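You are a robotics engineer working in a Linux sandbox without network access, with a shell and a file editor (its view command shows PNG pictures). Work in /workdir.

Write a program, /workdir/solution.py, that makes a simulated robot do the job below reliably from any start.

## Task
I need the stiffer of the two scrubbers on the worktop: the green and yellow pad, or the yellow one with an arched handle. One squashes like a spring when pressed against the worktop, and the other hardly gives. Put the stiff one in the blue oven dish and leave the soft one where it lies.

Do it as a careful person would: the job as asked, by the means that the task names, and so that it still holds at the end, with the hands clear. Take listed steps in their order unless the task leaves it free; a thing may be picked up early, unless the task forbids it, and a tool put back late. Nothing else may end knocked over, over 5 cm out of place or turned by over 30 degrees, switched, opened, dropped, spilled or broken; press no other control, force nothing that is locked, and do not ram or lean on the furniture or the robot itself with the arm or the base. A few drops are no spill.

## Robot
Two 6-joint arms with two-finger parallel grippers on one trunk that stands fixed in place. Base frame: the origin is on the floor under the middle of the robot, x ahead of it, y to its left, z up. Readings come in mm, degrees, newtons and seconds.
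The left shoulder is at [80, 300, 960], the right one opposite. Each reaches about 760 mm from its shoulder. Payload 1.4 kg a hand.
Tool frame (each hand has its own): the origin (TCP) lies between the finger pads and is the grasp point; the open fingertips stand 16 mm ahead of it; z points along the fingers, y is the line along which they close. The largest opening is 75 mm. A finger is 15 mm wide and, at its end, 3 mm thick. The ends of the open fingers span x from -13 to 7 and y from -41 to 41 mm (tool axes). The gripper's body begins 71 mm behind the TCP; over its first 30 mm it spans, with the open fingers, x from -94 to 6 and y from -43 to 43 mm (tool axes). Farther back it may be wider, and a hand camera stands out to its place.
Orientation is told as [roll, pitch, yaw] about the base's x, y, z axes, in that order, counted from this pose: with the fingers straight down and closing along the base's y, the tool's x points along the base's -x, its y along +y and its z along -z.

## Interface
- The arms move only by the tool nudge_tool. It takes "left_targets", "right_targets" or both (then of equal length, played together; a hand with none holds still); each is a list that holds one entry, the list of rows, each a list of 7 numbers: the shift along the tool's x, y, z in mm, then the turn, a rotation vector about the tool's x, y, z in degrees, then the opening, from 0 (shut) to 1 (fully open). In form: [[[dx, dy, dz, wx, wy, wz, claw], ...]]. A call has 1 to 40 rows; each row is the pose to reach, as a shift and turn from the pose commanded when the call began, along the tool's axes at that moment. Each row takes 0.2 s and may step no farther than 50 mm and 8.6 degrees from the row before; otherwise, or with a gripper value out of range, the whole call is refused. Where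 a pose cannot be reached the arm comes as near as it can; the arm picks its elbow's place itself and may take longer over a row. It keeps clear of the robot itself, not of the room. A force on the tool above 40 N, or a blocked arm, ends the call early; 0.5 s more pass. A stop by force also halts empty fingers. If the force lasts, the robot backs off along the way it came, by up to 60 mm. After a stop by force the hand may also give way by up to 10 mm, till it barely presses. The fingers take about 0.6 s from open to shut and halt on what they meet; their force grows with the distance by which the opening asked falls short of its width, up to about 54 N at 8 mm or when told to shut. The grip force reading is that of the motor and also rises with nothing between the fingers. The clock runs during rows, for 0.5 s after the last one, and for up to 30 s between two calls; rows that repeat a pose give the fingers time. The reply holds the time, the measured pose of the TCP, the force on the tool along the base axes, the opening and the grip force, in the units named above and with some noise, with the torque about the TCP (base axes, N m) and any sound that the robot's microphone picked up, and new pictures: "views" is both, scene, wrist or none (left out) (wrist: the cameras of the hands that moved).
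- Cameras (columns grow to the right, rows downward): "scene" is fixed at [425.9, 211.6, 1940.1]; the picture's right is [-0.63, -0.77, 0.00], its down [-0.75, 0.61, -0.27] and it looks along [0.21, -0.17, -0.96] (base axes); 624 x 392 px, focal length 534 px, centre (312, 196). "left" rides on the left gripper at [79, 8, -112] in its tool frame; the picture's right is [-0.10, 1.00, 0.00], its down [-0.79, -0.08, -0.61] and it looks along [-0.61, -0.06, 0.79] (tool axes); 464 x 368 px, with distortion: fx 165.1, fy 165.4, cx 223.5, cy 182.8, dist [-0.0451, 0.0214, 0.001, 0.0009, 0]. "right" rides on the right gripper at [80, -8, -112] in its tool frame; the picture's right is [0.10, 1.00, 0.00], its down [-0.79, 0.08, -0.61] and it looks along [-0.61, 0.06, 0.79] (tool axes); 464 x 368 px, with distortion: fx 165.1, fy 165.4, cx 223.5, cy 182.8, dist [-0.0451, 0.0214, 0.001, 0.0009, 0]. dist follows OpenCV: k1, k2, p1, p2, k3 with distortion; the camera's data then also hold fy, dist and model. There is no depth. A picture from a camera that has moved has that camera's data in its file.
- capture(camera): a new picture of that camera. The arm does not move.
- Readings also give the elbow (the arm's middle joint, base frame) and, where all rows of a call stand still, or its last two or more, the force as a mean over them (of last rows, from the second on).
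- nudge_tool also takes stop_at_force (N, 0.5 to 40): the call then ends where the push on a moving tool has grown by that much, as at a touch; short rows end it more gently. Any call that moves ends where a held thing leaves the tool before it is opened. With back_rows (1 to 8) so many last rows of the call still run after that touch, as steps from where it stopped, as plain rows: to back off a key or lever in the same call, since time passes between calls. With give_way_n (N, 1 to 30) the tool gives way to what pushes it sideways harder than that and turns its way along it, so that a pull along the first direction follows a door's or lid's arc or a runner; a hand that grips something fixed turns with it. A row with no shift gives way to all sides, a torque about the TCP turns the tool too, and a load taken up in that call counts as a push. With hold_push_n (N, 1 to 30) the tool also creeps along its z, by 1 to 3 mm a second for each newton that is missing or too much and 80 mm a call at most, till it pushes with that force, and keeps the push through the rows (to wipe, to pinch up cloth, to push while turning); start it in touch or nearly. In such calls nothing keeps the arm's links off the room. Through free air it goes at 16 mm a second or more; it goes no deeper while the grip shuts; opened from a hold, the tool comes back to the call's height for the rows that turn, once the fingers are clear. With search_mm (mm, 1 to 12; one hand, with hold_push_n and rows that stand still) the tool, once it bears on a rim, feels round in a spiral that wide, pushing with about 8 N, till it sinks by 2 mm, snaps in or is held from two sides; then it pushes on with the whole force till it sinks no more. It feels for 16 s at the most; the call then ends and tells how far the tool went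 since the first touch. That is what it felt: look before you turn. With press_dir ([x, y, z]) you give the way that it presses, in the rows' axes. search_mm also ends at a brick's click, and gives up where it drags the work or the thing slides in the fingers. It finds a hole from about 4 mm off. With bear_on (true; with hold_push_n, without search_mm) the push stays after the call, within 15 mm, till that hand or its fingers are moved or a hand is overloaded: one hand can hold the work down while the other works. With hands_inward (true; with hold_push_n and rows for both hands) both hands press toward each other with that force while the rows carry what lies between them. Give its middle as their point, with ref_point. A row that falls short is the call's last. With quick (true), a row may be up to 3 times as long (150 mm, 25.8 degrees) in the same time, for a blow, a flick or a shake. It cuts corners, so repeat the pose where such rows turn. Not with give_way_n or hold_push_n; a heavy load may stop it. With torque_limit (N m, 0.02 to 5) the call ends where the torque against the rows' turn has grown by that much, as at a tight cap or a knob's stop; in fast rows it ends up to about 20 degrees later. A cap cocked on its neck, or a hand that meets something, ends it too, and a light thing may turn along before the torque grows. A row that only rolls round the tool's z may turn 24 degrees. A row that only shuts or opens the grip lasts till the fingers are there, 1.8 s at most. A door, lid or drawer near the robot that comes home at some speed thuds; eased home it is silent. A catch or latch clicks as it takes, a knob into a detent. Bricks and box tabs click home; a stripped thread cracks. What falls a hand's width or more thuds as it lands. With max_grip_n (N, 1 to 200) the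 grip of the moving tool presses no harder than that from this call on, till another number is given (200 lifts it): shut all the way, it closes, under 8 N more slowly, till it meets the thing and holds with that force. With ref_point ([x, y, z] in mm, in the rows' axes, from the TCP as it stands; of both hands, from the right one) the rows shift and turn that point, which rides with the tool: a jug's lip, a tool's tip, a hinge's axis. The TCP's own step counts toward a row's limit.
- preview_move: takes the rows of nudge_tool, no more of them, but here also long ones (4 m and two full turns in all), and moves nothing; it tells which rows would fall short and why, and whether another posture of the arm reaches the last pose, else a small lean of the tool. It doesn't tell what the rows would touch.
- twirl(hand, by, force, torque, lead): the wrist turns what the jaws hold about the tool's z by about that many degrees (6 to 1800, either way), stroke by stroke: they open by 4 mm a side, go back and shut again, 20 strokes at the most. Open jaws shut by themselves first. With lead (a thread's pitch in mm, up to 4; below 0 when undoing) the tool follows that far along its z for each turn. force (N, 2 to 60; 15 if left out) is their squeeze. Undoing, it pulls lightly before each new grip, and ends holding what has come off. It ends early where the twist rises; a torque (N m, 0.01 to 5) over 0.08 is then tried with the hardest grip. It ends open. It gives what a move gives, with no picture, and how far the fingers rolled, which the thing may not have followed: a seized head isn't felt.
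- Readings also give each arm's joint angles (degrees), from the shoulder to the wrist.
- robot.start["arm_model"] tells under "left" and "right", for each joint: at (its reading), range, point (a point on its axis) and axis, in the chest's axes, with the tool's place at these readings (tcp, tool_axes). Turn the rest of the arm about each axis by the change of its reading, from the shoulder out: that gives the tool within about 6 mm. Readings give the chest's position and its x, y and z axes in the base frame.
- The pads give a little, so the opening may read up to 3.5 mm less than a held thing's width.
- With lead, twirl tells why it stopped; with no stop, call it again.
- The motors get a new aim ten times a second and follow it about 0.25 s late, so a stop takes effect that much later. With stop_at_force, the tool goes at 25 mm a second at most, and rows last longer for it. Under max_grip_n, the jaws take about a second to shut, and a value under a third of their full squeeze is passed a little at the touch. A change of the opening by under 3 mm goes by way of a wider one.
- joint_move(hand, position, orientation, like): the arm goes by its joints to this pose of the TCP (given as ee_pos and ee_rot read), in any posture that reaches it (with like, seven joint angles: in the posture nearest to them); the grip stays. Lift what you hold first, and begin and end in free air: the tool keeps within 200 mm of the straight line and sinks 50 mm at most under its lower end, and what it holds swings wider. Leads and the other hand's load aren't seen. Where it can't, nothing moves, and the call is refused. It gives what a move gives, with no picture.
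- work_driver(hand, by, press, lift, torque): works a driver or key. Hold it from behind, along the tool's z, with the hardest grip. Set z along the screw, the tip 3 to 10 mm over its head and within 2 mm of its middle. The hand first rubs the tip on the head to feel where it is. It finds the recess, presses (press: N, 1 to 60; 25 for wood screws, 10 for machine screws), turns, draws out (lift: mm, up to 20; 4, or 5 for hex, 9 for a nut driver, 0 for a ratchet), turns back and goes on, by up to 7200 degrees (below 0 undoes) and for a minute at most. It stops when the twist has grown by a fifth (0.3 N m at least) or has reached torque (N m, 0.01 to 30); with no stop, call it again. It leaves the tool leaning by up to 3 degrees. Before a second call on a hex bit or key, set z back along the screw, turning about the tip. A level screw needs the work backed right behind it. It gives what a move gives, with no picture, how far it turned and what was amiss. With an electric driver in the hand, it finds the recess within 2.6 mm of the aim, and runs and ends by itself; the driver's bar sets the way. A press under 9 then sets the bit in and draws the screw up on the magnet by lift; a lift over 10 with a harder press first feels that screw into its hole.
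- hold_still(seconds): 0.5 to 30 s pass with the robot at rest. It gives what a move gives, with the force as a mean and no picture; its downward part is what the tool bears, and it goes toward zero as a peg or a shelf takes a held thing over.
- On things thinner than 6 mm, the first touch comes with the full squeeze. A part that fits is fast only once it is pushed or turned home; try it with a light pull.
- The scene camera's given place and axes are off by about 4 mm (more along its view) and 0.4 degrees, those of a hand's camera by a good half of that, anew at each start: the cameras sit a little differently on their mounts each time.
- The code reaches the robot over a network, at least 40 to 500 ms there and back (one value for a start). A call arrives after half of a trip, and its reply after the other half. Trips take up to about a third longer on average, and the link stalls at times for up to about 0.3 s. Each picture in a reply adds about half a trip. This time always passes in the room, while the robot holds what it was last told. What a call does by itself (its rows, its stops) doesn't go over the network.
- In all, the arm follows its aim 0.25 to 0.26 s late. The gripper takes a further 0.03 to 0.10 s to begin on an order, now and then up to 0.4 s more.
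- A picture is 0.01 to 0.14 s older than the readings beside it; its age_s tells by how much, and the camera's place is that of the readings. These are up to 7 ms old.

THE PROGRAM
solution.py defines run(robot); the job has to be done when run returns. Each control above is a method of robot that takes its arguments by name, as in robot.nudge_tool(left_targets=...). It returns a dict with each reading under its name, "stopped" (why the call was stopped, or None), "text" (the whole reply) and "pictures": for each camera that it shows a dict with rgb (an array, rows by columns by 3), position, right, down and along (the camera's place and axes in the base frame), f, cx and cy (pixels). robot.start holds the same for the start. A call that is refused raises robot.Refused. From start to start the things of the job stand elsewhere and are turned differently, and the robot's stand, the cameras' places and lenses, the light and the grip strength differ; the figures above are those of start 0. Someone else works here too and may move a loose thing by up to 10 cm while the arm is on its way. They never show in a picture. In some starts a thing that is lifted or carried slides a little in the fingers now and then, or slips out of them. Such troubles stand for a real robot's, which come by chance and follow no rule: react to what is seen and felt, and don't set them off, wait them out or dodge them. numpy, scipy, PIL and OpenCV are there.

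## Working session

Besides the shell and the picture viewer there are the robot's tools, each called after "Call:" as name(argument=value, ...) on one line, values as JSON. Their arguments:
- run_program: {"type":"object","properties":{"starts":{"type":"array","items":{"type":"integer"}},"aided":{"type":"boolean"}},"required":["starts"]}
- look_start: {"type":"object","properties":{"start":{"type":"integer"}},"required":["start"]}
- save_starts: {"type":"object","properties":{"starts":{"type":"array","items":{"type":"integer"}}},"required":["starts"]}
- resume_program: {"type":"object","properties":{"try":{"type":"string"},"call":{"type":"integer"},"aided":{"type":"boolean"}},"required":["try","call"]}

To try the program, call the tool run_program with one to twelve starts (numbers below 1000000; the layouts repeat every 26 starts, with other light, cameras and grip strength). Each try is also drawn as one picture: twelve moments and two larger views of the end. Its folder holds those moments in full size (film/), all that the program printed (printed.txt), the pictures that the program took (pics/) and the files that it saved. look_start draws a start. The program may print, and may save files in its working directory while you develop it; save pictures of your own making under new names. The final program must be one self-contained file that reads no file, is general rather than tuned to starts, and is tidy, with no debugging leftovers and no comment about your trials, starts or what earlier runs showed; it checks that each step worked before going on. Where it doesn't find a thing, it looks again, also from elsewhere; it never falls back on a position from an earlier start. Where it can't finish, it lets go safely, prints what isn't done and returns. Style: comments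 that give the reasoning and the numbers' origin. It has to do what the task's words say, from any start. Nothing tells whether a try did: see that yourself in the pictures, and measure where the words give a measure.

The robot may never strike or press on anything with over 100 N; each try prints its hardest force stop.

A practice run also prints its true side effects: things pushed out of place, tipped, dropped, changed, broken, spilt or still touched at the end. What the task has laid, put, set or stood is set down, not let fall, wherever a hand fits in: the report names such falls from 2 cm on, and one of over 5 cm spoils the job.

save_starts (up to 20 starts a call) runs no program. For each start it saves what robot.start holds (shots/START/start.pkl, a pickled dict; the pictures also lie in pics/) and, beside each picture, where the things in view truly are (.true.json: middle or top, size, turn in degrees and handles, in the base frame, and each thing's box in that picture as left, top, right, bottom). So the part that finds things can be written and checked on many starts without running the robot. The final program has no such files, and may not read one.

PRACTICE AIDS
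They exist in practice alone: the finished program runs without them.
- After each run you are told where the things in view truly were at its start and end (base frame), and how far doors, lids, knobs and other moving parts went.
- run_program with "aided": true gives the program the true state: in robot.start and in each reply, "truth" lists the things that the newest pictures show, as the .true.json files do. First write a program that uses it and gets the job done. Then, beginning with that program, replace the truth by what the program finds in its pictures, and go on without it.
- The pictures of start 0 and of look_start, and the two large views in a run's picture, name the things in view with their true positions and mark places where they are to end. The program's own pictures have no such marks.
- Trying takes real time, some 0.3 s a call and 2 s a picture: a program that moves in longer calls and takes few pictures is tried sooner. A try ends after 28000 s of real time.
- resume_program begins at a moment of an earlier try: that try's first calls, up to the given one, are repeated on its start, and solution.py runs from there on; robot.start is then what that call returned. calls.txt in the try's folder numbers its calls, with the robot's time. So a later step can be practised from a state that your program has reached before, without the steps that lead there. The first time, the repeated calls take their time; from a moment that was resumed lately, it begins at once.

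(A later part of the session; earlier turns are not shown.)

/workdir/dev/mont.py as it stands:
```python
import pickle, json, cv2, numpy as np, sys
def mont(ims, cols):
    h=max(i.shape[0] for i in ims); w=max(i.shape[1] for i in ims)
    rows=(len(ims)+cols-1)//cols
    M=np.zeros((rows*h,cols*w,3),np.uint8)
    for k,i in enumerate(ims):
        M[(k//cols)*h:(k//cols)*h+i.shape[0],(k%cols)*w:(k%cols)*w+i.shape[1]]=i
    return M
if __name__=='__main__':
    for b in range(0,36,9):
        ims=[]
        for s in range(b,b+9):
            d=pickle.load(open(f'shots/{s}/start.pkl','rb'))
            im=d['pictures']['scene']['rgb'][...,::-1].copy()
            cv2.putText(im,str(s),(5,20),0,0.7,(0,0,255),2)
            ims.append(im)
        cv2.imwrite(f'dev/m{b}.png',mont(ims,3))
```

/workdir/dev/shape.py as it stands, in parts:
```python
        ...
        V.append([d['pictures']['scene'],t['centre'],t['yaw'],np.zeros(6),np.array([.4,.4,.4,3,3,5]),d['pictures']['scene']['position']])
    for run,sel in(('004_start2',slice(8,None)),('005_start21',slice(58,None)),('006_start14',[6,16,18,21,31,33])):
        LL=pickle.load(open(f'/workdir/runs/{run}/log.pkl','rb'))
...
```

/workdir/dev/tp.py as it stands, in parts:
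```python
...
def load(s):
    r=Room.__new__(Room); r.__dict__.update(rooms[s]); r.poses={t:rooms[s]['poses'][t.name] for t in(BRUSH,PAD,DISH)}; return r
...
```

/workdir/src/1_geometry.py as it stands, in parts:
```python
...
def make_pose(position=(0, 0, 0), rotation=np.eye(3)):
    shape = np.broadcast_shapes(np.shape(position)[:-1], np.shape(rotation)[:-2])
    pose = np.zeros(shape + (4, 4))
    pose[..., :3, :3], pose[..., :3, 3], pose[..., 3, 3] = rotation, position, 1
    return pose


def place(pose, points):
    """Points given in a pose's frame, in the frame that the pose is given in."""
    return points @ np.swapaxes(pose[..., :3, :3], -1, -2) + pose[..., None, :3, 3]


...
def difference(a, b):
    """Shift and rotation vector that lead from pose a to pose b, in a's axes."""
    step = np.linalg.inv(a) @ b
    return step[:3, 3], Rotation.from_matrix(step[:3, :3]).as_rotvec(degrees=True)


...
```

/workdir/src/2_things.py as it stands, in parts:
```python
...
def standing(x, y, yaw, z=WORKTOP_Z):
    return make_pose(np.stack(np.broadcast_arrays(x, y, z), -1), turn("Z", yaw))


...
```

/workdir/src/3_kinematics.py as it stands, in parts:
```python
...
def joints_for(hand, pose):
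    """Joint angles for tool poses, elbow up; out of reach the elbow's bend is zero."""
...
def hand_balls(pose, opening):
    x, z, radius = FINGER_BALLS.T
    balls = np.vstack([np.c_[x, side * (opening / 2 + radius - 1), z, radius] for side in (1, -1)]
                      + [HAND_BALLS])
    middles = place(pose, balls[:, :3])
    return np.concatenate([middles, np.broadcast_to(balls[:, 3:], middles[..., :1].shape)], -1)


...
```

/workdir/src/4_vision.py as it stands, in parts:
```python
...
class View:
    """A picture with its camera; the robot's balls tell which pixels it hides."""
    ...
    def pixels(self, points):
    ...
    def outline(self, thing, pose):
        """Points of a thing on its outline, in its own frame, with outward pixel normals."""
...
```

```bash
cd /workdir && cat src/6_plans.py dev/tp.py dev/tr.py dev/lib.py
```

```text
# ---------------------------------------------------------------- planning
# Most of the worktop lies beyond the reach of fingers that point straight down, so
# every grip and resting place is chosen from many by a cost: about 1 for each
# thing that makes it less sure, and infinite where it cannot be done.

LEAST_SLACK = 7.0   # degrees that a planned pose leaves for corrections
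LEAST_GAP = 10.0    # the hand's place is uncertain by about this much
STAND_OFF = 60.0    # from here the hand looks before it closes in; the fingertips are clear
RELAY_COST = 2.0    # of setting down and gripping anew


@dataclass
class Holds:
    """Ways to hold a thing: tool poses in its frame, with their costs."""
    poses: np.ndarray
    costs: np.ndarray
    widths: tuple   # openings that the gripper may read with a good hold
    twists: tuple   # turns that the closing jaws may give the thing
    release: float  # opening at which the thing is free


def holds_for(thing):
    if thing is BRUSH:
        # The fingers close across the handle's straight part and lean along it. Leant
        # across it by over 20 degrees, they would roll its oval section and hook the loop.
        along, end, lean, cant = grid([-40, -24, -8, 6, 18], [0, 180], [0, 15, 27, 37, 45, 52, 58],
                                      [-20, -10, 0, 10, 20])
        costs = ((along + 8) / 40) ** 2 + (cant / 20) ** 2 + 0.5 * (lean / 50) ** 4
        height, widths, twists, release = 73, (20, 36), (0, -14, 14, -27, 27), 58
    else:
        # The pad fits the jaws only across its width; the tips stay over the worktop.
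        along, end, lean, cant = grid([-20, 0, 20], [0, 180], [0, 15, 27, 37, 45], [-10, 0, 10])
        costs = (along / 30) ** 2 + (cant / 10) ** 2 + (lean / 50) ** 2
        height, widths, twists, release = 26, (15, 68), (0,), FULL_OPENING
    points = np.stack(np.broadcast_arrays(along, 0, height), -1)
    return Holds(make_pose(points, turn("X", cant) @ leaning(end, lean)), costs, widths, twists, release)


def shortfall(value, wanted, least):
    """A cost that grows from 0 at the wanted value to 2 at the least one allowed."""
    return np.where(value < least, np.inf, 2 * (np.maximum(wanted - value, 0) / (wanted - least)) ** 2)


def outward(hand, pose):
    way = (pose[..., :3, 3] - ARM_BASE[hand]) * [1, 1, 0]
    return way / np.linalg.norm(way, axis=-1, keepdims=True)


def tool_costs(room, hand, tools, opening, lift, costs=0.0, without=None):
    """The cost of taking each tool pose and of rising from it by lift."""
    raised = shifted(tools, lift * (UP - 0.3 * outward(hand, tools)))
    costs = costs + shortfall(slack(joints_for(hand, tools)), 18, LEAST_SLACK)
    costs += shortfall(slack(joints_for(hand, raised)), 12, LEAST_SLACK - 2)
    able = np.isfinite(costs)
    if able.any():
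        costs[able] += shortfall(room.clearance(hand, tools[able], opening, without), 28, LEAST_GAP)
    return costs


def dish_rests(room, thing):
    """Resting poses on the dish's floor, and their costs."""
    dish = room.poses[DISH]
    rests = dish @ standing(*grid(np.arange(-60, 61, 20), np.arange(-36, 37, 12),
                                  np.arange(0, 360, 12)), z=DISH_FLOOR_HEIGHT)
    costs = shortfall(inside_dish(dish, place(rests, thing.hull)).min(-1), 32, 12)
    return rests[np.isfinite(costs)], costs[np.isfinite(costs)]


def relay_rests(room, thing):
    """Resting poses on free worktop between the arms, and their costs."""
    rests = standing(*grid(np.arange(400, 701, 20), np.arange(-160, 161, 20), np.arange(0, 360, 15)))
    points = place(rests, thing.hull)
    costs = (shortfall(room.from_obstacles(points, [thing]).min(-1), 40, 15)
             + shortfall(room.from_edge(points).min(-1), 30, 0)
             + shortfall(room.from_edge(rests[:, :3, 3]), 80, 50))
    costs[room.look_up(room.seen, points).min(-1) < 0.5] = np.inf
    return rests[np.isfinite(costs)], costs[np.isfinite(costs)]


def approach(room, hand, tool, pose, opening, target):
    """The pose from which the tool closes in on a thing at pose, or None.

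    It comes down in the plane of the jaws, slanting along the thing as far as its reach asks.
    """
    jaws, along = tool[:3, 1], pose[:3, 0]
    upright = UP - jaws * jaws[2]
    back = -along * np.sign(along @ outward(hand, tool))
    for slant in np.radians([10, 28, 42]):
        start = shifted(tool, STAND_OFF * (upright + np.tan(slant) * back))
        way = trace([start, tool])
        if (slack(joints_for(hand, way)).min() >= LEAST_SLACK - 1
                and room.clearance(hand, way, opening, target).min() >= LEAST_GAP - 2):
            return start
    return None


def carry_way(room, hand, thing, hold, start, rest):
    """Tool poses over the start and over the rest between which a held thing clears all.

    It is carried as low as it can be, and over the worktop, in case it slips.
    """
    ends = room.from_obstacles(place(np.array([start, rest]), thing.hull), [thing]).min(-1)
    heights = ((30, 30), (30, 80), (55, 55), (55, 80), (85, 80), (135, 80), (135, 130))
    for (first, last), draw_in, draw_out in itertools.product(heights, (0, 0.3, 0.6), (0, 0.3)):
        way = [start, shifted(start, first * (UP - draw_in * outward(hand, start))),
               shifted(rest, last * (UP - draw_out * outward(hand, rest))), rest]
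        poses = trace(way)
        if slack(joints_for(hand, poses @ hold)).min() < LEAST_SLACK - 3:
            continue
        gaps = room.from_obstacles(place(poses, thing.hull), [thing]).min(-1)
        # Near its two ends the way may be as narrow as they are.
        to_ends = np.linalg.norm(poses[:, None, :3, 3] - [start[:3, 3], rest[:3, 3]], axis=-1)
        wanted = np.minimum((ends - 4 + 0.1 * to_ends).min(-1), 17)
        if ((gaps >= wanted).all()
                and room.from_edge(poses[:, :3, 3]).min() >= min(40, room.from_edge(start[:3, 3]) - 1)
                and room.without(thing).clearance(hand, poses @ hold, 30).min() >= 0):
            return way[1] @ hold, way[2] @ hold
    return None


@dataclass
class Transfer:
    """One hand's move of a thing."""
    hand: str
    grip: np.ndarray       # the tool's pose round the thing
    stand_off: np.ndarray  # where it closes in from
    hold: np.ndarray       # the tool in the thing's frame once the jaws are shut
    rest: np.ndarray       # where the thing is set down
    final: bool            # whether that is in the dish


def transfers(room, thing):
    """Feasible next moves of a thing toward the dish, the surest first."""
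    holds, pose, others = holds_for(thing), room.poses[thing], room.without(thing)

    def resting(hand, rests, usable, opening, lift):
        costs = np.full((len(rests), len(usable)), np.inf)
        costs[:, usable] = tool_costs(others, hand, rests[:, None] @ holds.poses[usable], opening, lift)
        return costs

    pivots = make_pose(holds.poses[:, :3, 3] * [1, 1, 0])[:, None]
    twists = make_pose(rotation=turn("Z", holds.twists))
    starts = pose @ pivots @ twists @ np.linalg.inv(pivots)  # by hold and twist
    in_dish, dish_costs = dish_rests(room, thing)
    on_top, top_costs = relay_rests(room, thing)
    every = np.ones(len(holds.costs), bool)
    picks, into_dish = {}, {}
    onward = 12 + np.abs(on_top[:, 1, 3]) / 100  # failing all else, bring it toward the middle
    for hand in HANDS:
        picks[hand] = tool_costs(room, hand, starts @ holds.poses[:, None], FULL_OPENING, 30,
                                 holds.costs[:, None] + (np.array(holds.twists) / 22) ** 2, thing)
        into_dish[hand] = dish_costs[:, None] + resting(hand, in_dish, every, holds.release, 80)
        ending = holds.costs + into_dish[hand].min(0)
        regrips = resting(hand, on_top, np.isfinite(ending), FULL_OPENING, 55)
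        onward = np.minimum(onward, (regrips + ending).min(1))

    options = []
    for hand in HANDS:
        usable = np.isfinite(picks[hand].min(1))
        relays = resting(hand, on_top, usable, holds.release, 30)
        relays += (top_costs + onward + RELAY_COST)[:, None]
        for rests, costs, final in ((in_dish, into_dish[hand], True), (on_top, relays, False)):
            costs = costs + picks[hand].min(1)
            for flat in np.argsort(costs, axis=None)[:150]:
                rest, index = np.unravel_index(flat, costs.shape)
                if np.isfinite(costs[rest, index]):
                    options.append((costs[rest, index], hand, index, rests[rest], final))
    for cost, hand, index, rest, final in sorted(options, key=lambda option: option[0]):
        hold, start = holds.poses[index], starts[index, picks[hand][index].argmin()]
        stand_off = approach(room, hand, start @ hold, pose, FULL_OPENING, thing)
        if (stand_off is not None and carry_way(room, hand, thing, hold, start, rest)
                and approach(others, hand, rest @ hold, rest, holds.release, None) is not None):
            plan = Transfer(hand, start @ hold, stand_off, hold, rest, final)
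            plan.cost = cost #DEV
            yield plan


FINGERTIP = np.array([0.0, 0.0, 17.0])  # of the shut fingers, in the tool frame


def pad_touches(room):
    """Hands with poses at which their shut fingertips touch the pad's top, the surest first."""
    along, across, aside, lean, roll = grid([-22, 0, 22], [-12, 0, 12], [-24, -12, 0, 12, 24],
                                            np.arange(20, 63, 6), [-105, -90, -60, 0, 60, 90, 105])
    spots = place(room.poses[PAD], np.stack(np.broadcast_arrays(along, across, 32), -1))
    options = []
    for hand in HANDS:
        way = outward(hand, room.poses[PAD])
        axes = leaning(np.degrees(np.arctan2(way[1], way[0])) + aside, lean, roll)
        tools = make_pose(spots - axes @ FINGERTIP, axes)
        costs = (along / 30) ** 2 + (across / 12) ** 2 + (lean / 50) ** 2 + (roll / 150) ** 2
        costs += shortfall(slack(joints_for(hand, tools)), 18, LEAST_SLACK)
        # The hand has to stay clear when the pad squashes, by up to 20 of its 32 mm.
        costs = tool_costs(room, hand, shifted(tools, -20 * UP), 0, 70, costs, PAD)
        options += [(costs[k], hand, tools[k]) for k in np.argsort(costs)[:5] if np.isfinite(costs[k])]
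    return [option[1:] for option in sorted(options, key=lambda option: option[0])]


def free_way(room, hand, start, goal, opening):
    """Tool poses that take an empty hand over everything from start to goal, or None.

    The joints move evenly, which keeps each pose in reach; the shoulder lifts the arm on the way.
    """
    first, last = joints_for(hand, start), joints_for(hand, goal)
    wanted = min(25, room.clearance(hand, np.array([start, goal]), opening).min() - 3)
    lift = np.eye(6)[1]
    for rise, fall in sorted(itertools.product((0, 7, 14, 24), repeat=2), key=sum):
        corners = [first, first - rise * lift, last - fall * lift, last]
        joints = np.vstack([np.linspace(a, b, int(np.abs(b - a).max() / 1.5) + 2)
                            for a, b in zip(corners, corners[1:])])
        poses = pose_for(hand, joints)
        if room.clearance(hand, poses, opening).min() >= wanted:
            return poses
    return None


import sys,time,pickle,json,glob
exec(''.join(open(f).read() for f in sorted(glob.glob('/workdir/src/[1-6]*.py'))))
np.set_printoptions(precision=0,suppress=True,linewidth=200)
rooms=pickle.load(open('/workdir/dev/rooms.pkl','rb'))
def load(s):
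    r=Room.__new__(Room); r.__dict__.update(rooms[s]); r.poses={t:rooms[s]['poses'][t.name] for t in(BRUSH,PAD,DISH)}; return r
def desc(r,p):
    z=p.hold[:3,2]; lean=np.degrees(np.arcsin(z[0])); cant=np.degrees(np.arctan2(z[1],-z[2])); tw=(yaw_of(p.grip@np.linalg.inv(p.hold))-yaw_of(r.poses[BRUSH])+180)%360-180
    return f"{p.hand[0]} c{p.cost:.1f} s{p.hold[0,3]:.0f} t{lean:.0f} b{cant:.0f} w{tw:.0f}>"+(f"dish{np.r_[(np.linalg.inv(r.poses[DISH])@p.rest)[:2,3],yaw_of(np.linalg.inv(r.poses[DISH])@p.rest)]}" if p.final else f"{np.r_[p.rest[:2,3],yaw_of(p.rest)]}")
def chainplan(r):
    out=[]
    for k in range(4):
        p=next(transfers(r,BRUSH),None)
        if p is None: out.append('NONE'); break
        out.append(desc(r,p))
        if p.final: break
        r.poses[BRUSH]=p.rest
    return out
if __name__=='__main__':
  for s in map(int,sys.argv[1:]):
    r=load(s); t0=time.time()
    pt=pad_touches(r)
    print(s,'pad',(pt[0][0][0],round(np.degrees(np.arccos(-pt[0][1][2,2])))) if pt else '-',*chainplan(r),f'{time.time()-t0:.0f}s',sep=' | ')
import sys,time,pickle,json,glob
sys.path.insert(0,'/workdir/dev')
from mont import mont
exec(''.join(open(f).read() for f in sorted(glob.glob('/workdir/src/[1-5]*.py'))))
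np.set_printoptions(precision=1,suppress=True,linewidth=200)
def reading(d,h): return make_pose(d[h+'_ee_pos'],Rotation.from_euler('xyz',d[h+'_ee_rot'],degrees=True).as_matrix()@FINGERS_DOWN)
ims=[];rooms={}
for s in range(40):
    d=pickle.load(open(f'/workdir/shots/{s}/start.pkl','rb'))
    P=reading(d,'left'); assert np.abs(pose_for('left',joints_for('left',P))-P).max()<1e-6
    v=View(d['pictures']['scene'],np.vstack([arm_balls(h,reading(d,h),75) for h in HANDS]))
    poses={t:v.search(t)[0] for t in(BRUSH,PAD,DISH)}
    r=Room(v,poses); print(s,np.round(r.edge[0]),round(r.edge[1],2),end='; ')
    rooms[s]=dict(r.__dict__,poses={t.name:p for t,p in poses.items()})
    px=v.pixels(r.cells).astype(np.float32)
    im=cv2.remap(v.rgb[...,::-1].clip(0,255).astype(np.uint8),px[...,0],px[...,1],1)
    im[r.clutter==0,2]=255; im[abs(r.from_edge(r.cells))<2.6]=(0,255,0); im[~r.seen]//=2
    im=cv2.resize(im[::-1,::-1],None,fx=1.3,fy=1.3); cv2.putText(im,str(s),(2,15),0,.5,(0,255,255)); ims.append(im)
cv2.imwrite('/workdir/dev/a.png',mont(ims[:30],5)); pickle.dump(rooms,open('/workdir/dev/rooms.pkl','wb'))
import sys,pickle,json,numpy as np,cv2,glob
sys.path.insert(0,'/workdir/dev')
from kin import *
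from mont import mont
np.set_printoptions(precision=1,suppress=True,linewidth=200)
def proj(p,P):
    d=np.asarray(P,float)-p['position']; z=d@p['along']; x=d@p['right']/z; y=d@p['down']/z
    if 'dist' in p:
        k1,k2,p1,p2,k3=p['dist']; r2=x*x+y*y; g=1+k1*r2+k2*r2*r2+k3*r2**3
        x,y=x*g+2*p1*x*y+p2*(r2+2*x*x),y*g+p1*(r2+2*y*y)+2*p2*x*y
    return np.stack([p['f']*x+p['cx'],p.get('fy',p['f'])*y+p['cy']],-1)
def box(c,size,yaw):
    a=np.radians(yaw);R=np.array([[np.cos(a),-np.sin(a),0],[np.sin(a),np.cos(a),0],[0,0,1]])
    V=np.array([[i,j,k] for i in(-.5,.5) for j in(-.5,.5) for k in(-.5,.5)])*size@R.T+c
    return [(V[i],V[j]) for i in range(8) for j in range(i) if bin(i^j).count('1')==1]
def draw(im,p,segs,s=1,col=(0,0,255)):
    for a,b in segs:
        P=np.linspace(a,b,10)
        if ((P-p['position'])@p['along']).min()<5: continue
        cv2.polylines(im,[np.round(proj(p,P)*s).astype(np.int32)],False,col,1)
```

View /workdir/dev/a.png

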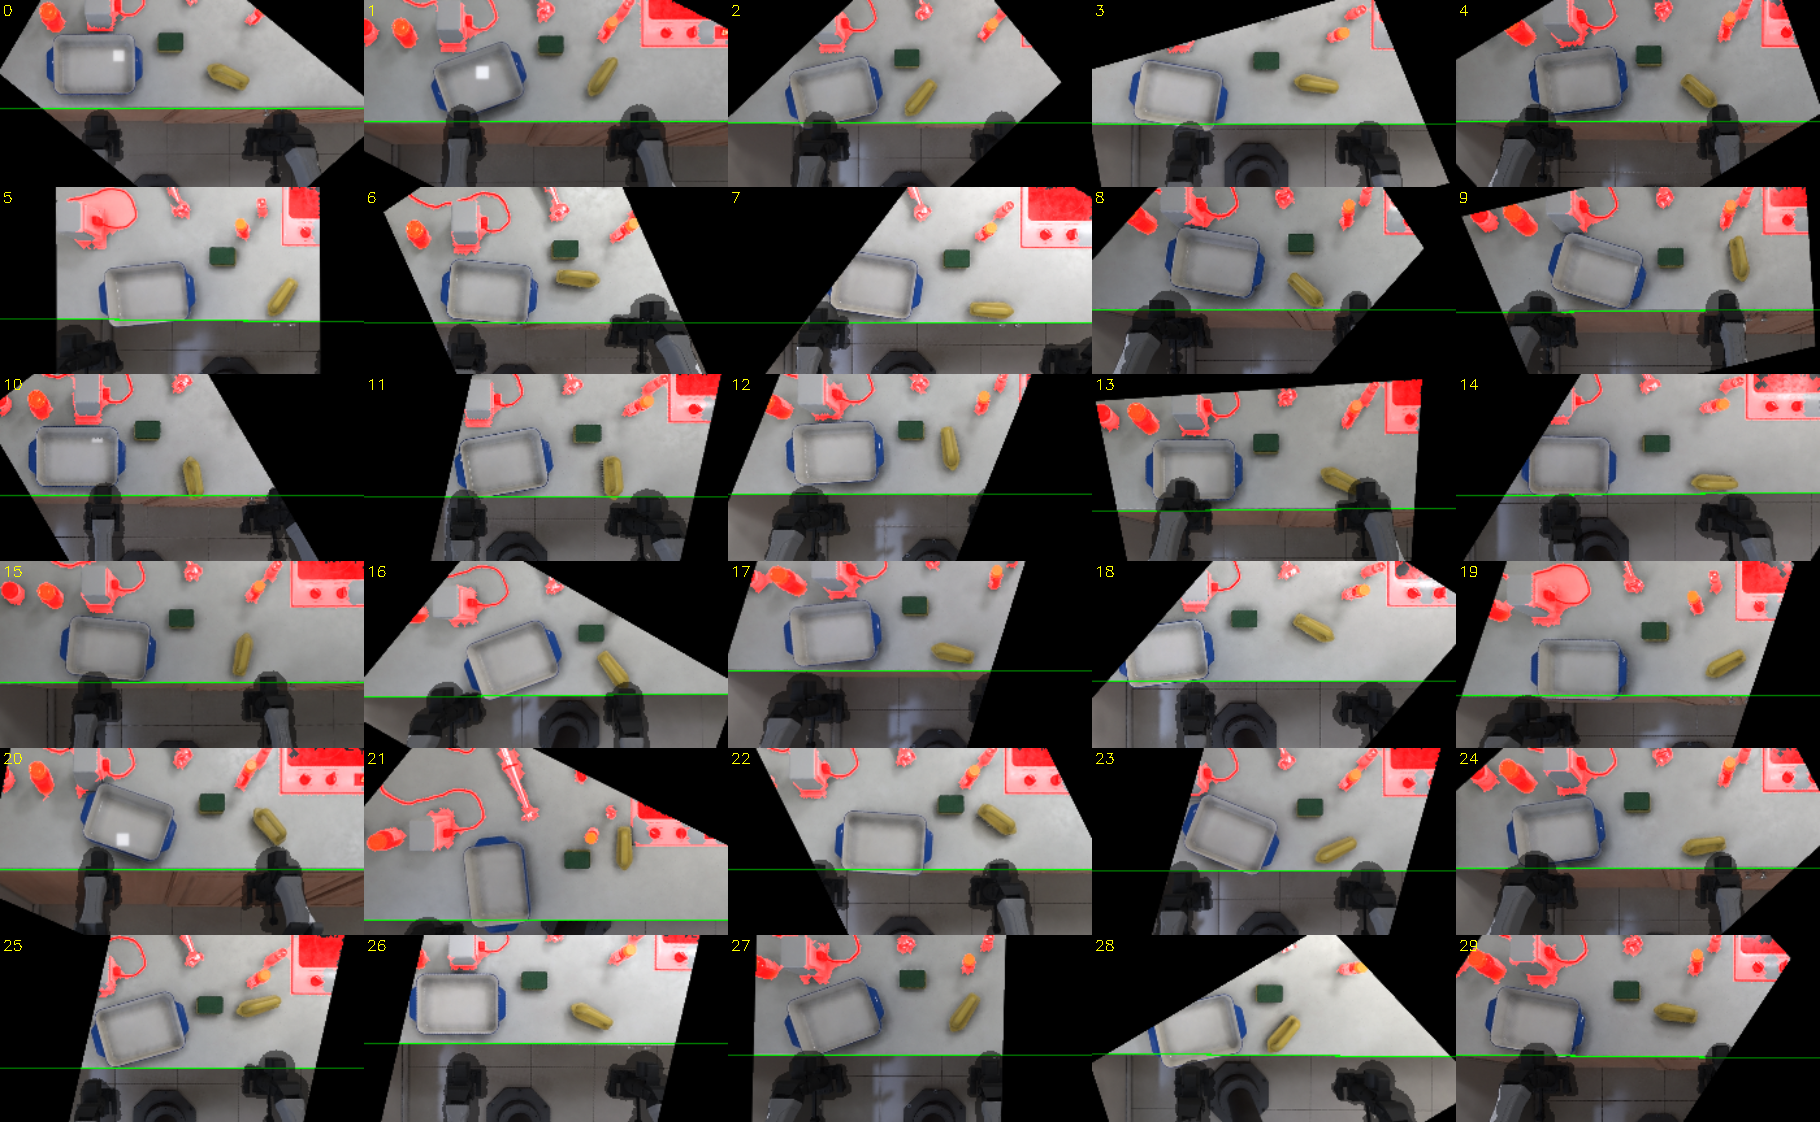

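```bash
cd /workdir && cat dev/o1.txt dev/o2.txt; cat dev/base.py dev/e3.py; cat shots/25/pics/*scene*.true.json | head -c 3000; ls shots/25 shots/25/pics
```

```text
0 | pad | - | r c9.7 s-40 t58 b0 w-27>[680. -20.   0.] | l c3.6 s-40 t58 b-20 w0>dish[-20.   0. -48.] | 1s
1 | pad | - | r c5.7 s18 t-58 b-10 w0>[640.   0. 180.] | l c1.9 s18 t-58 b10 w0>dish[40. 12. 36.] | 2s
2 | pad | - | l c1.6 s18 t-52 b0 w0>dish[40. 12. 36.] | 1s
3 | pad | ('l', 62) | r c6.5 s-24 t58 b-20 w-14>[620.  80.  30.] | l c1.4 s-24 t45 b-10 w-14>dish[-20.   0. -36.] | 3s
4 | pad | - | r c6.0 s18 t-58 b-10 w0>[620. -60. 150.] | l c1.7 s18 t-58 b0 w0>dish[40. 12. 36.] | 2s
5 | pad | ('r', 50) | r c1.5 s18 t-52 b10 w0>dish[-40.  12. 144.] | 1s
6 | pad | - | r c5.4 s6 t-58 b10 w-14>[580. -40. 165.] | l c1.2 s18 t-52 b0 w0>dish[40. 12. 36.] | 4s
7 | pad | ('r', 50) | r c3.1 s18 t-58 b20 w-14>dish[-40.  12. 144.] | 1s
8 | pad | ('r', 56) | r c6.3 s6 t-52 b-10 w0>[620. -60. 165.] | l c3.0 s18 t-58 b10 w0>dish[-60.   0. 120.] | 2s
9 | pad | ('r', 50) | r c5.3 s18 t-58 b-20 w-14>dish[-60.  12. 132.] | 1s
10 | pad | ('l', 56) | l c1.8 s-24 t52 b-10 w-14>dish[-40.   0. -48.] | 2s
11 | pad | ('r', 56) | r c6.1 s-8 t-45 b-20 w0>[ 600. -100.  135.] | l c2.0 s18 t-58 b0 w0>dish[40. 12. 36.] | 2s
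12 | pad | - | r c6.9 s18 t-58 b-10 w-0>[620. -60. 150.] | l c2.4 s18 t-58 b0 w0>dish[40. 12. 48.] | 2s
13 | pad | ('l', 56) | r c3.9 s-8 t52 b0 w0>[580. -60. -15.] | l c1.2 s-24 t52 b0 w0>dish[  40.   -0. -132.] | 5s
14 | pad | ('r', 56) | r c7.1 s6 t-58 b-20 w14>[ 640.   20. -165.] | l c2.4 s18 t-52 b20 w0>dish[-40.  12. 144.] | 2s
15 | pad | ('r', 62) | r c5.2 s-24 t52 b10 w0>[640. -60. -15.] | l c2.0 s-40 t58 b-10 w0>dish[-20.   0. -36.] | 3s
16 | pad | - | r c3.5 s18 t-58 b20 w0>dish[-40.  12. 132.] | 1s
17 | pad | - | r c9.3 s-40 t58 b-10 w-14>[660. -20.   0.] | l c3.1 s-40 t58 b10 w-14>dish[  40.    0. -132.] | 1s
18 | pad | ('l', 62) | r c10.6 s18 t-58 b20 w-27>[ 620.   60. -150.] | l c2.1 s6 t-45 b20 w-14>dish[-40.  12. 144.] | 3s
19 | pad | ('r', 56) | r c2.8 s18 t-58 b10 w14>dish[-40.  12. 144.] | 2s
20 | pad | ('r', 62) | r c5.8 s-24 t58 b-10 w0>[640. -40.   0.] | l c2.3 s-40 t58 b-10 w0>dish[-40.   0. -48.] | 2s
21 | pad | ('r', 32) | r c4.6 s18 t-37 b0 w-27>[460. -20. 180.] | l c0.2 s-8 t-37 b0 w0>dish[-20.  12. 156.] | 21s
22 | pad | ('r', 62) | r c3.2 s18 t-58 b20 w-14>dish[-40.  12. 144.] | 1s
23 | pad | ('r', 62) | r c6.8 s-8 t-45 b-20 w0>[ 600. -100.  135.] | l c2.6 s18 t-58 b10 w14>dish[-40.  12. 144.] | 2s
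24 | pad | - | r c6.4 s-8 t-52 b-20 w14>[620. -60. 150.] | l c1.7 s18 t-58 b0 w0>dish[40. 12. 36.] | 2s
25 | pad | ('r', 56) | NONE | 1s
import pickle
class Bot:
    def __init__(s,robot):
        s.r=robot; s.last=robot.start; s.log=[('start',None,robot.start)]
        s.cmd={h:s.pose(h) for h in('left','right')}; s.claw={'left':1.0,'right':1.0}
    def pose(s,h): return np.array(s.last[h+'_ee_pos'],float),rot_of(s.last[h+'_ee_rot'])
    def rec(s,tag,rep,h=None):
        if 'left_ee_pos' in rep: s.last=rep
        s.log.append((tag,{k:(v[0].copy(),v[1].copy()) for k,v in s.cmd.items()},rep))
        if h and (tag or rep['stopped']):
            p,R=s.pose(h); c=s.cmd[h]
            t=[(x['centre'],x['yaw'],x['tilt']) for x in rep.get('truth',[]) if x['name']=='scrubbing brush'] if rep.get('pictures') else ''
            print(tag,p,'d',np.round(p-c[0],1),'Fz',rep[h+'_ft_force'][2],'w',rep[h+'_gripper_width'],rep['stopped'] or '',t)
        for k in rep:
            if 'reach' in k or 'sound' in k or 'heard' in k: print('!!',k,rep[k])
        return rep
    def go(s,h,p,R=None,claw=None,step=30,astep=7,hold=0,tag='',**kw):
        p0,R0=s.cmd[h]; p=np.array(p,float); R=R0 if R is None else R
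        if claw is not None: s.claw[h]=claw
        w=Rot.from_matrix(R0.T@R).as_rotvec(degrees=True); d=R0.T@(p-p0)
        n=int(max(1,np.ceil(np.linalg.norm(d)/step),np.ceil(np.linalg.norm(w)/astep)))
        rows=[[*map(float,d*k/n),*map(float,w*k/n),s.claw[h]] for k in range(1,n+1)]
        rows+=[rows[-1]]*hold
        rep=s.r.nudge_tool(**{h+'_targets':[rows]},**kw)
        s.cmd[h]=(p,R)
        s.rec(tag,rep,h)
        if rep['stopped'] or any('reach' in k for k in rep): s.cmd[h]=s.pose(h)
        return rep
    def brush(s):
        r=s.r.capture(camera='scene'); return [x for x in r['truth'] if x['name']=='scrubbing brush'][0]
    def save(s): pickle.dump(s.log,open('log.pkl','wb'))
def run(robot):
    b=Bot(robot); h='right'
    p,R=b.pose(h)
    b.go(h,p+[0,0,100],tool(0,10,0))
    b.go(h,[440,-280,1070],tool(0,35,-60))
    r=robot.joint_move(hand=h,position=[450,-280,1070],orientation=list(map(float,rpy_of(tool(0,35,-80))))); b.cmd[h]=(np.array([450,-280,1070.]),tool(0,35,-80)); b.rec('jm',r,h)
    for beta in (20,35,50,70):
        t=b.brush(); print('beta',beta,t['centre'],t['yaw'],t['tilt'])
        az=(t['yaw']-90+90)%180-90
        R=tool(az,beta,-90); g=np.array(t['handles'][0])
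        g=g+R[:,2]*2+[0,0,3]
        b.go(h,g-R[:,2]*50+[0,0,20],R,claw=.75)
        b.go(h,g,R,step=12)
        for k in range(2):
            c=b.cmd[h][0]+(g-b.pose(h)[0]); b.go(h,c,R,tag='at' if k else '',views='wrist' if k else 'none')
        b.go(h,c,R,claw=0,hold=2,tag='shut',views='wrist')
        for dz in (10,20,35,50,20): b.go(h,c-[0,0,dz],R,step=8,hold=2,tag='press',views='wrist' if dz==50 else 'none')
        b.go(h,c+[-15,0,45],R,step=10,hold=2,tag='lift',views='both')
        b.go(h,c-[0,0,12],R,step=8,hold=2,tag='down',views='wrist')
        b.go(h,c,R,claw=.75,hold=2,tag='open',views='wrist')
        b.go(h,g-R[:,2]*50+[0,0,20],R,step=12,tag='back',views='wrist')
    b.save()
{"time_s": 0.0, "things": [{"name": "scrubbing brush", "centre": [716.0, -283.0, 952.0], "size": [163.0, 63.0, 84.0], "yaw": 106.0, "tilt": 0, "foot_top_z": [910.0, 994.0], "handles": [[718.0, -292.0, 985.0]], "box": [188, 72, 234, 140]}, {"name": "baking dish", "top": [625.0, 155.0, 916.0], "size": [256.0, 176.0], "yaw": -74.0}, {"name": "oven dish", "centre": [625.0, 155.0, 940.0], "size": [350.0, 220.0, 60.0], "yaw": -74.0, "tilt": 0, "foot_top_z": [910.0, 970.0], "handles": [[579.0, 316.0, 966.0], [671.0, -6.0, 966.0]], "box": [216, 211, 370, 389]}, {"name": "sponge", "centre": [720.0, -107.0, 926.0], "corners": [[690.0, -62.0, 913.0], [690.0, -152.0, 913.0], [750.0, -152.0, 913.0], [750.0, -62.0, 939.0]], "top_z": 942.0, "box": [207, 161, 245, 210]}, {"name": "pantry cupboard left door", "centre": [494.0, -239.0, 483.0], "handles": [[463.0, -401.0, 782.0]], "moves": "turns", "axis": [0.0, 0.0, -1.0], "pivot": [487.0, -45.0, 0.0], "now": 0.0, "shut_open": [0.0, 100.0]}, {"name": "spice jar", "centre": [815.0, -280.0, 960.0], "size": [43.0, 43.0, 100.0], "yaw": 110.0, "tilt": 0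, "foot_top_z": [910.0, 1010.0], "box": [153, 104, 181, 131]}, {"name": "lid", "centre": [815.0, -280.0, 1004.0], "size": [39.0, 39.0, 18.0], "yaw": 110.0, "tilt": 0, "foot_top_z": [995.0, 1013.0], "box": [149, 98, 170, 118]}]}shots/25:
pics
start.pkl

shots/25/pics:
000_left.json
000_left.png
000_left.true.json
000_right.json
000_right.png
000_right.true.json
000_scene.json
000_scene.png
000_scene.true.json
```

```bash
cd /workdir && cat > dev/th.py <<'EOF'
import sys,time,pickle,json,glob
sys.path.insert(0,'/workdir/dev')
from mont import mont
exec(''.join(open(f).read() for f in sorted(glob.glob('/workdir/src/[1-5]*.py'))))
np.set_printoptions(precision=1,suppress=True,linewidth=200)
def reading(d,h): return make_pose(d[h+'_ee_pos'],Rotation.from_euler('xyz',d[h+'_ee_rot'],degrees=True).as_matrix()@FINGERS_DOWN)
ims=[]
for run in ('004_start2','005_start21','006_start14'):
    log=pickle.load(open(glob.glob(f'/workdir/runs/{run}/**/log.pkl',recursive=True)[0],'rb'))
    errs=[]
    for tag,cmd,r in log[1:]:
        for h in HANDS:
            if h+'_joint angles' in r:
                q=np.array(r[h+'_joint angles']); errs.append(np.r_[(joints_for(h,reading(r,h))-np.delete(q,2))])
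        for h in HANDS:
            p=r.get('pictures',{}).get(h)
            t=[x for x in r.get('truth',[]) if x['name']=='scrubbing brush']
            if p is None or not t or t[0]['tilt']>3 or t[0]['centre'][2]>955: continue
            t=t[0]; T=reading(r,h); g=standing(t['centre'][0],t['centre'][1],t['yaw'])
            v=View(p,hand_balls(T,r[h+'_gripper_width'])); t0=time.time()
            f,m=v.fit(BRUSH,g,HAND_ERROR,T[:3,3],40)
            d=f[:3,3]+f[:3,2]*75-g[:3,3]-[0,0,75]
            print(run[:3],tag,f'm{m:.2f}',d,difference(g,f)[1],f'{time.time()-t0:.2f}s')
            im=cv2.resize(v.rgb[...,::-1].clip(0,255).astype(np.uint8),None,fx=1,fy=1); im[v.hidden,2]=120
            for x in v.pixels(place(f,v.outline(BRUSH,f)[0])): cv2.circle(im,tuple(np.round(x).astype(int).tolist()),1,(0,0,255),-1)
            cv2.putText(im,f'{run[:3]} {tag} {m:.2f}',(2,15),0,.5,(0,255,255)); ims.append(im)
    print(np.array(errs).mean(0),np.array(errs).std(0))
cv2.imwrite('/workdir/dev/a.png',mont(ims[:12],4))
EOF
python3 dev/th.py
```

```text
004 go m0.00 [0. 0. 0.] [0. 0. 0.] 0.02s
004 go m0.04 [-7.1 35.6 -0.6] [-4.  -4.8  1.9] 0.06s
004 go m0.04 [-7.5 33.6 -0.9] [-3.6 -4.7  1.9] 0.05s
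004 go m0.10 [-17.7  -2.2  -2.2] [ 2.3 -2.1  0.2] 0.05s
004 go m0.93 [ -6.   -5.2 -12.4] [ 3.5 -4.1 -3.2] 0.04s
004 go m0.91 [-5.9 -3.6 -8.8] [ 3.2 -3.7 -3.1] 0.04s
004 go m0.89 [-3.7 -4.3 -5.3] [ 0.6 -4.  -3.2] 0.04s
004 go m0.82 [ -4.9  -8.4 -11.3] [ 2.5 -3.  -3.4] 0.04s
004 go m0.90 [-4.4 -4.6 -8.5] [ 3.1 -3.9 -3. ] 0.04s
004 go m0.79 [  1.   -8.9 -12.4] [ 6.3 -4.3 -2.8] 0.04s
[ -0.2   0.1 -13.9  13.8 -86.1   0.2] [0.2 0.  0.1 0.  9.5 0.2]
005 pad m0.87 [-1.4  7.3  6.3] [-1.1  0.2  0.6] 0.04s
005 pad m0.86 [-1.3  7.1  5.7] [-1.1  0.3  0.7] 0.04s
005 pad m0.88 [-0.8  6.8  5. ] [0.5 0.5 1. ] 0.04s
005 pad m0.88 [4.8 3.5 3. ] [0.4 2.2 2.2] 0.04s
005 pad m0.87 [5.1 3.  2.6] [-0.3  2.   2. ] 0.04s
005 pad m0.88 [5.4 3.  2.1] [-0.1  1.9  2. ] 0.04s
005 pad m0.87 [4.7 2.6 1.9] [-0.4  1.8  2. ] 0.04s
005 go m0.88 [12.4 12.3 25.5] [-2.1  5.3  0.7] 0.04s
005 top m0.86 [5.6 1.9 7.4] [-3.1  1.4  0.5] 0.03s
005 top m0.79 [5.6 1.9 7.2] [-2.9  1.3  0.4] 0.03s
005 top m0.80 [5.6 1.9 6.6] [-2.5  1.1  0.4] 0.04s
005 top m0.82 [4.6 2.1 6. ] [-2.8  1.2  0.4] 0.04s
005 top m0.79 [6.  1.9 4.9] [-2.8  0.9  0.5] 0.04s
005 go m0.96 [7.5 8.6 6.1] [-2.3  1.6  0.7] 0.03s
005 brush m0.94 [-1.5  0.1 15.3] [-1.4  1.9  1.7] 0.04s
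005 brush m0.93 [-1.6 -0.1 15.3] [-1.3  2.2  1.5] 0.04s
005 brush m0.93 [-1.9  0.2 15. ] [-1.5  2.2  1.5] 0.04s
005 brush m0.92 [-1.9 -0.2 15. ] [-1.6  2.2  1.5] 0.04s
005 brush m0.89 [-1.8  1.1 14.6] [-1.8  2.4  1.4] 0.04s
005 brush m0.89 [-1.1  0.7 14.8] [-2.4  2.6  1.2] 0.04s
005 go m0.93 [ 1.2  2.3 13.6] [-1.1  2.3  1.5] 0.04s
[ -0.3   0.1 -13.9  13.9 -89.1   0.3] [0.3 0.2 0.3 0.2 1.8 0.3]
006 at m0.85 [0.9 3.9 2.1] [-2.4  3.9 -0.2] 0.04s
006 shut m0.82 [1.9 3.5 1.8] [-1.9  2.2 -0.6] 0.04s
006 press m0.81 [ 3.8  1.8 -2.1] [ 0.3 -0.2  0.2] 0.04s
006 open m0.86 [2.  4.9 1.6] [-2.7  5.  -0.5] 0.04s
006 back m0.89 [7.  3.1 6. ] [-1.1  1.6  0.2] 0.04s
006 at m0.87 [1.6 3.9 3.3] [-1.1  2.3 -0.3] 0.04s
006 shut m0.90 [2.3 3.7 3.6] [-0.3  1.4 -0.9] 0.04s
006 open m0.78 [ 3.4  4.6 -0.8] [1.1 1.  0.1] 0.04s
006 back m0.94 [3.7 3.6 4.6] [-1.2  1.  -0.2] 0.04s
006 at m0.90 [-0.3  3.3  6.9] [-2.3  1.8 -1.3] 0.04s
006 shut m0.90 [0.8 3.6 6.4] [-1.5  1.7 -1.7] 0.04s
006 press m0.68 [-0.   6.1  3.8] [-0.4  1.9 -2.4] 0.04s
006 open m0.87 [-0.   4.6  5.7] [-1.5  2.1 -1.6] 0.04s
[ -0.3   0.  -13.8  13.8 -88.5   0.3] [ 0.3  0.   0.1  0.1 19.3  0.3]
```

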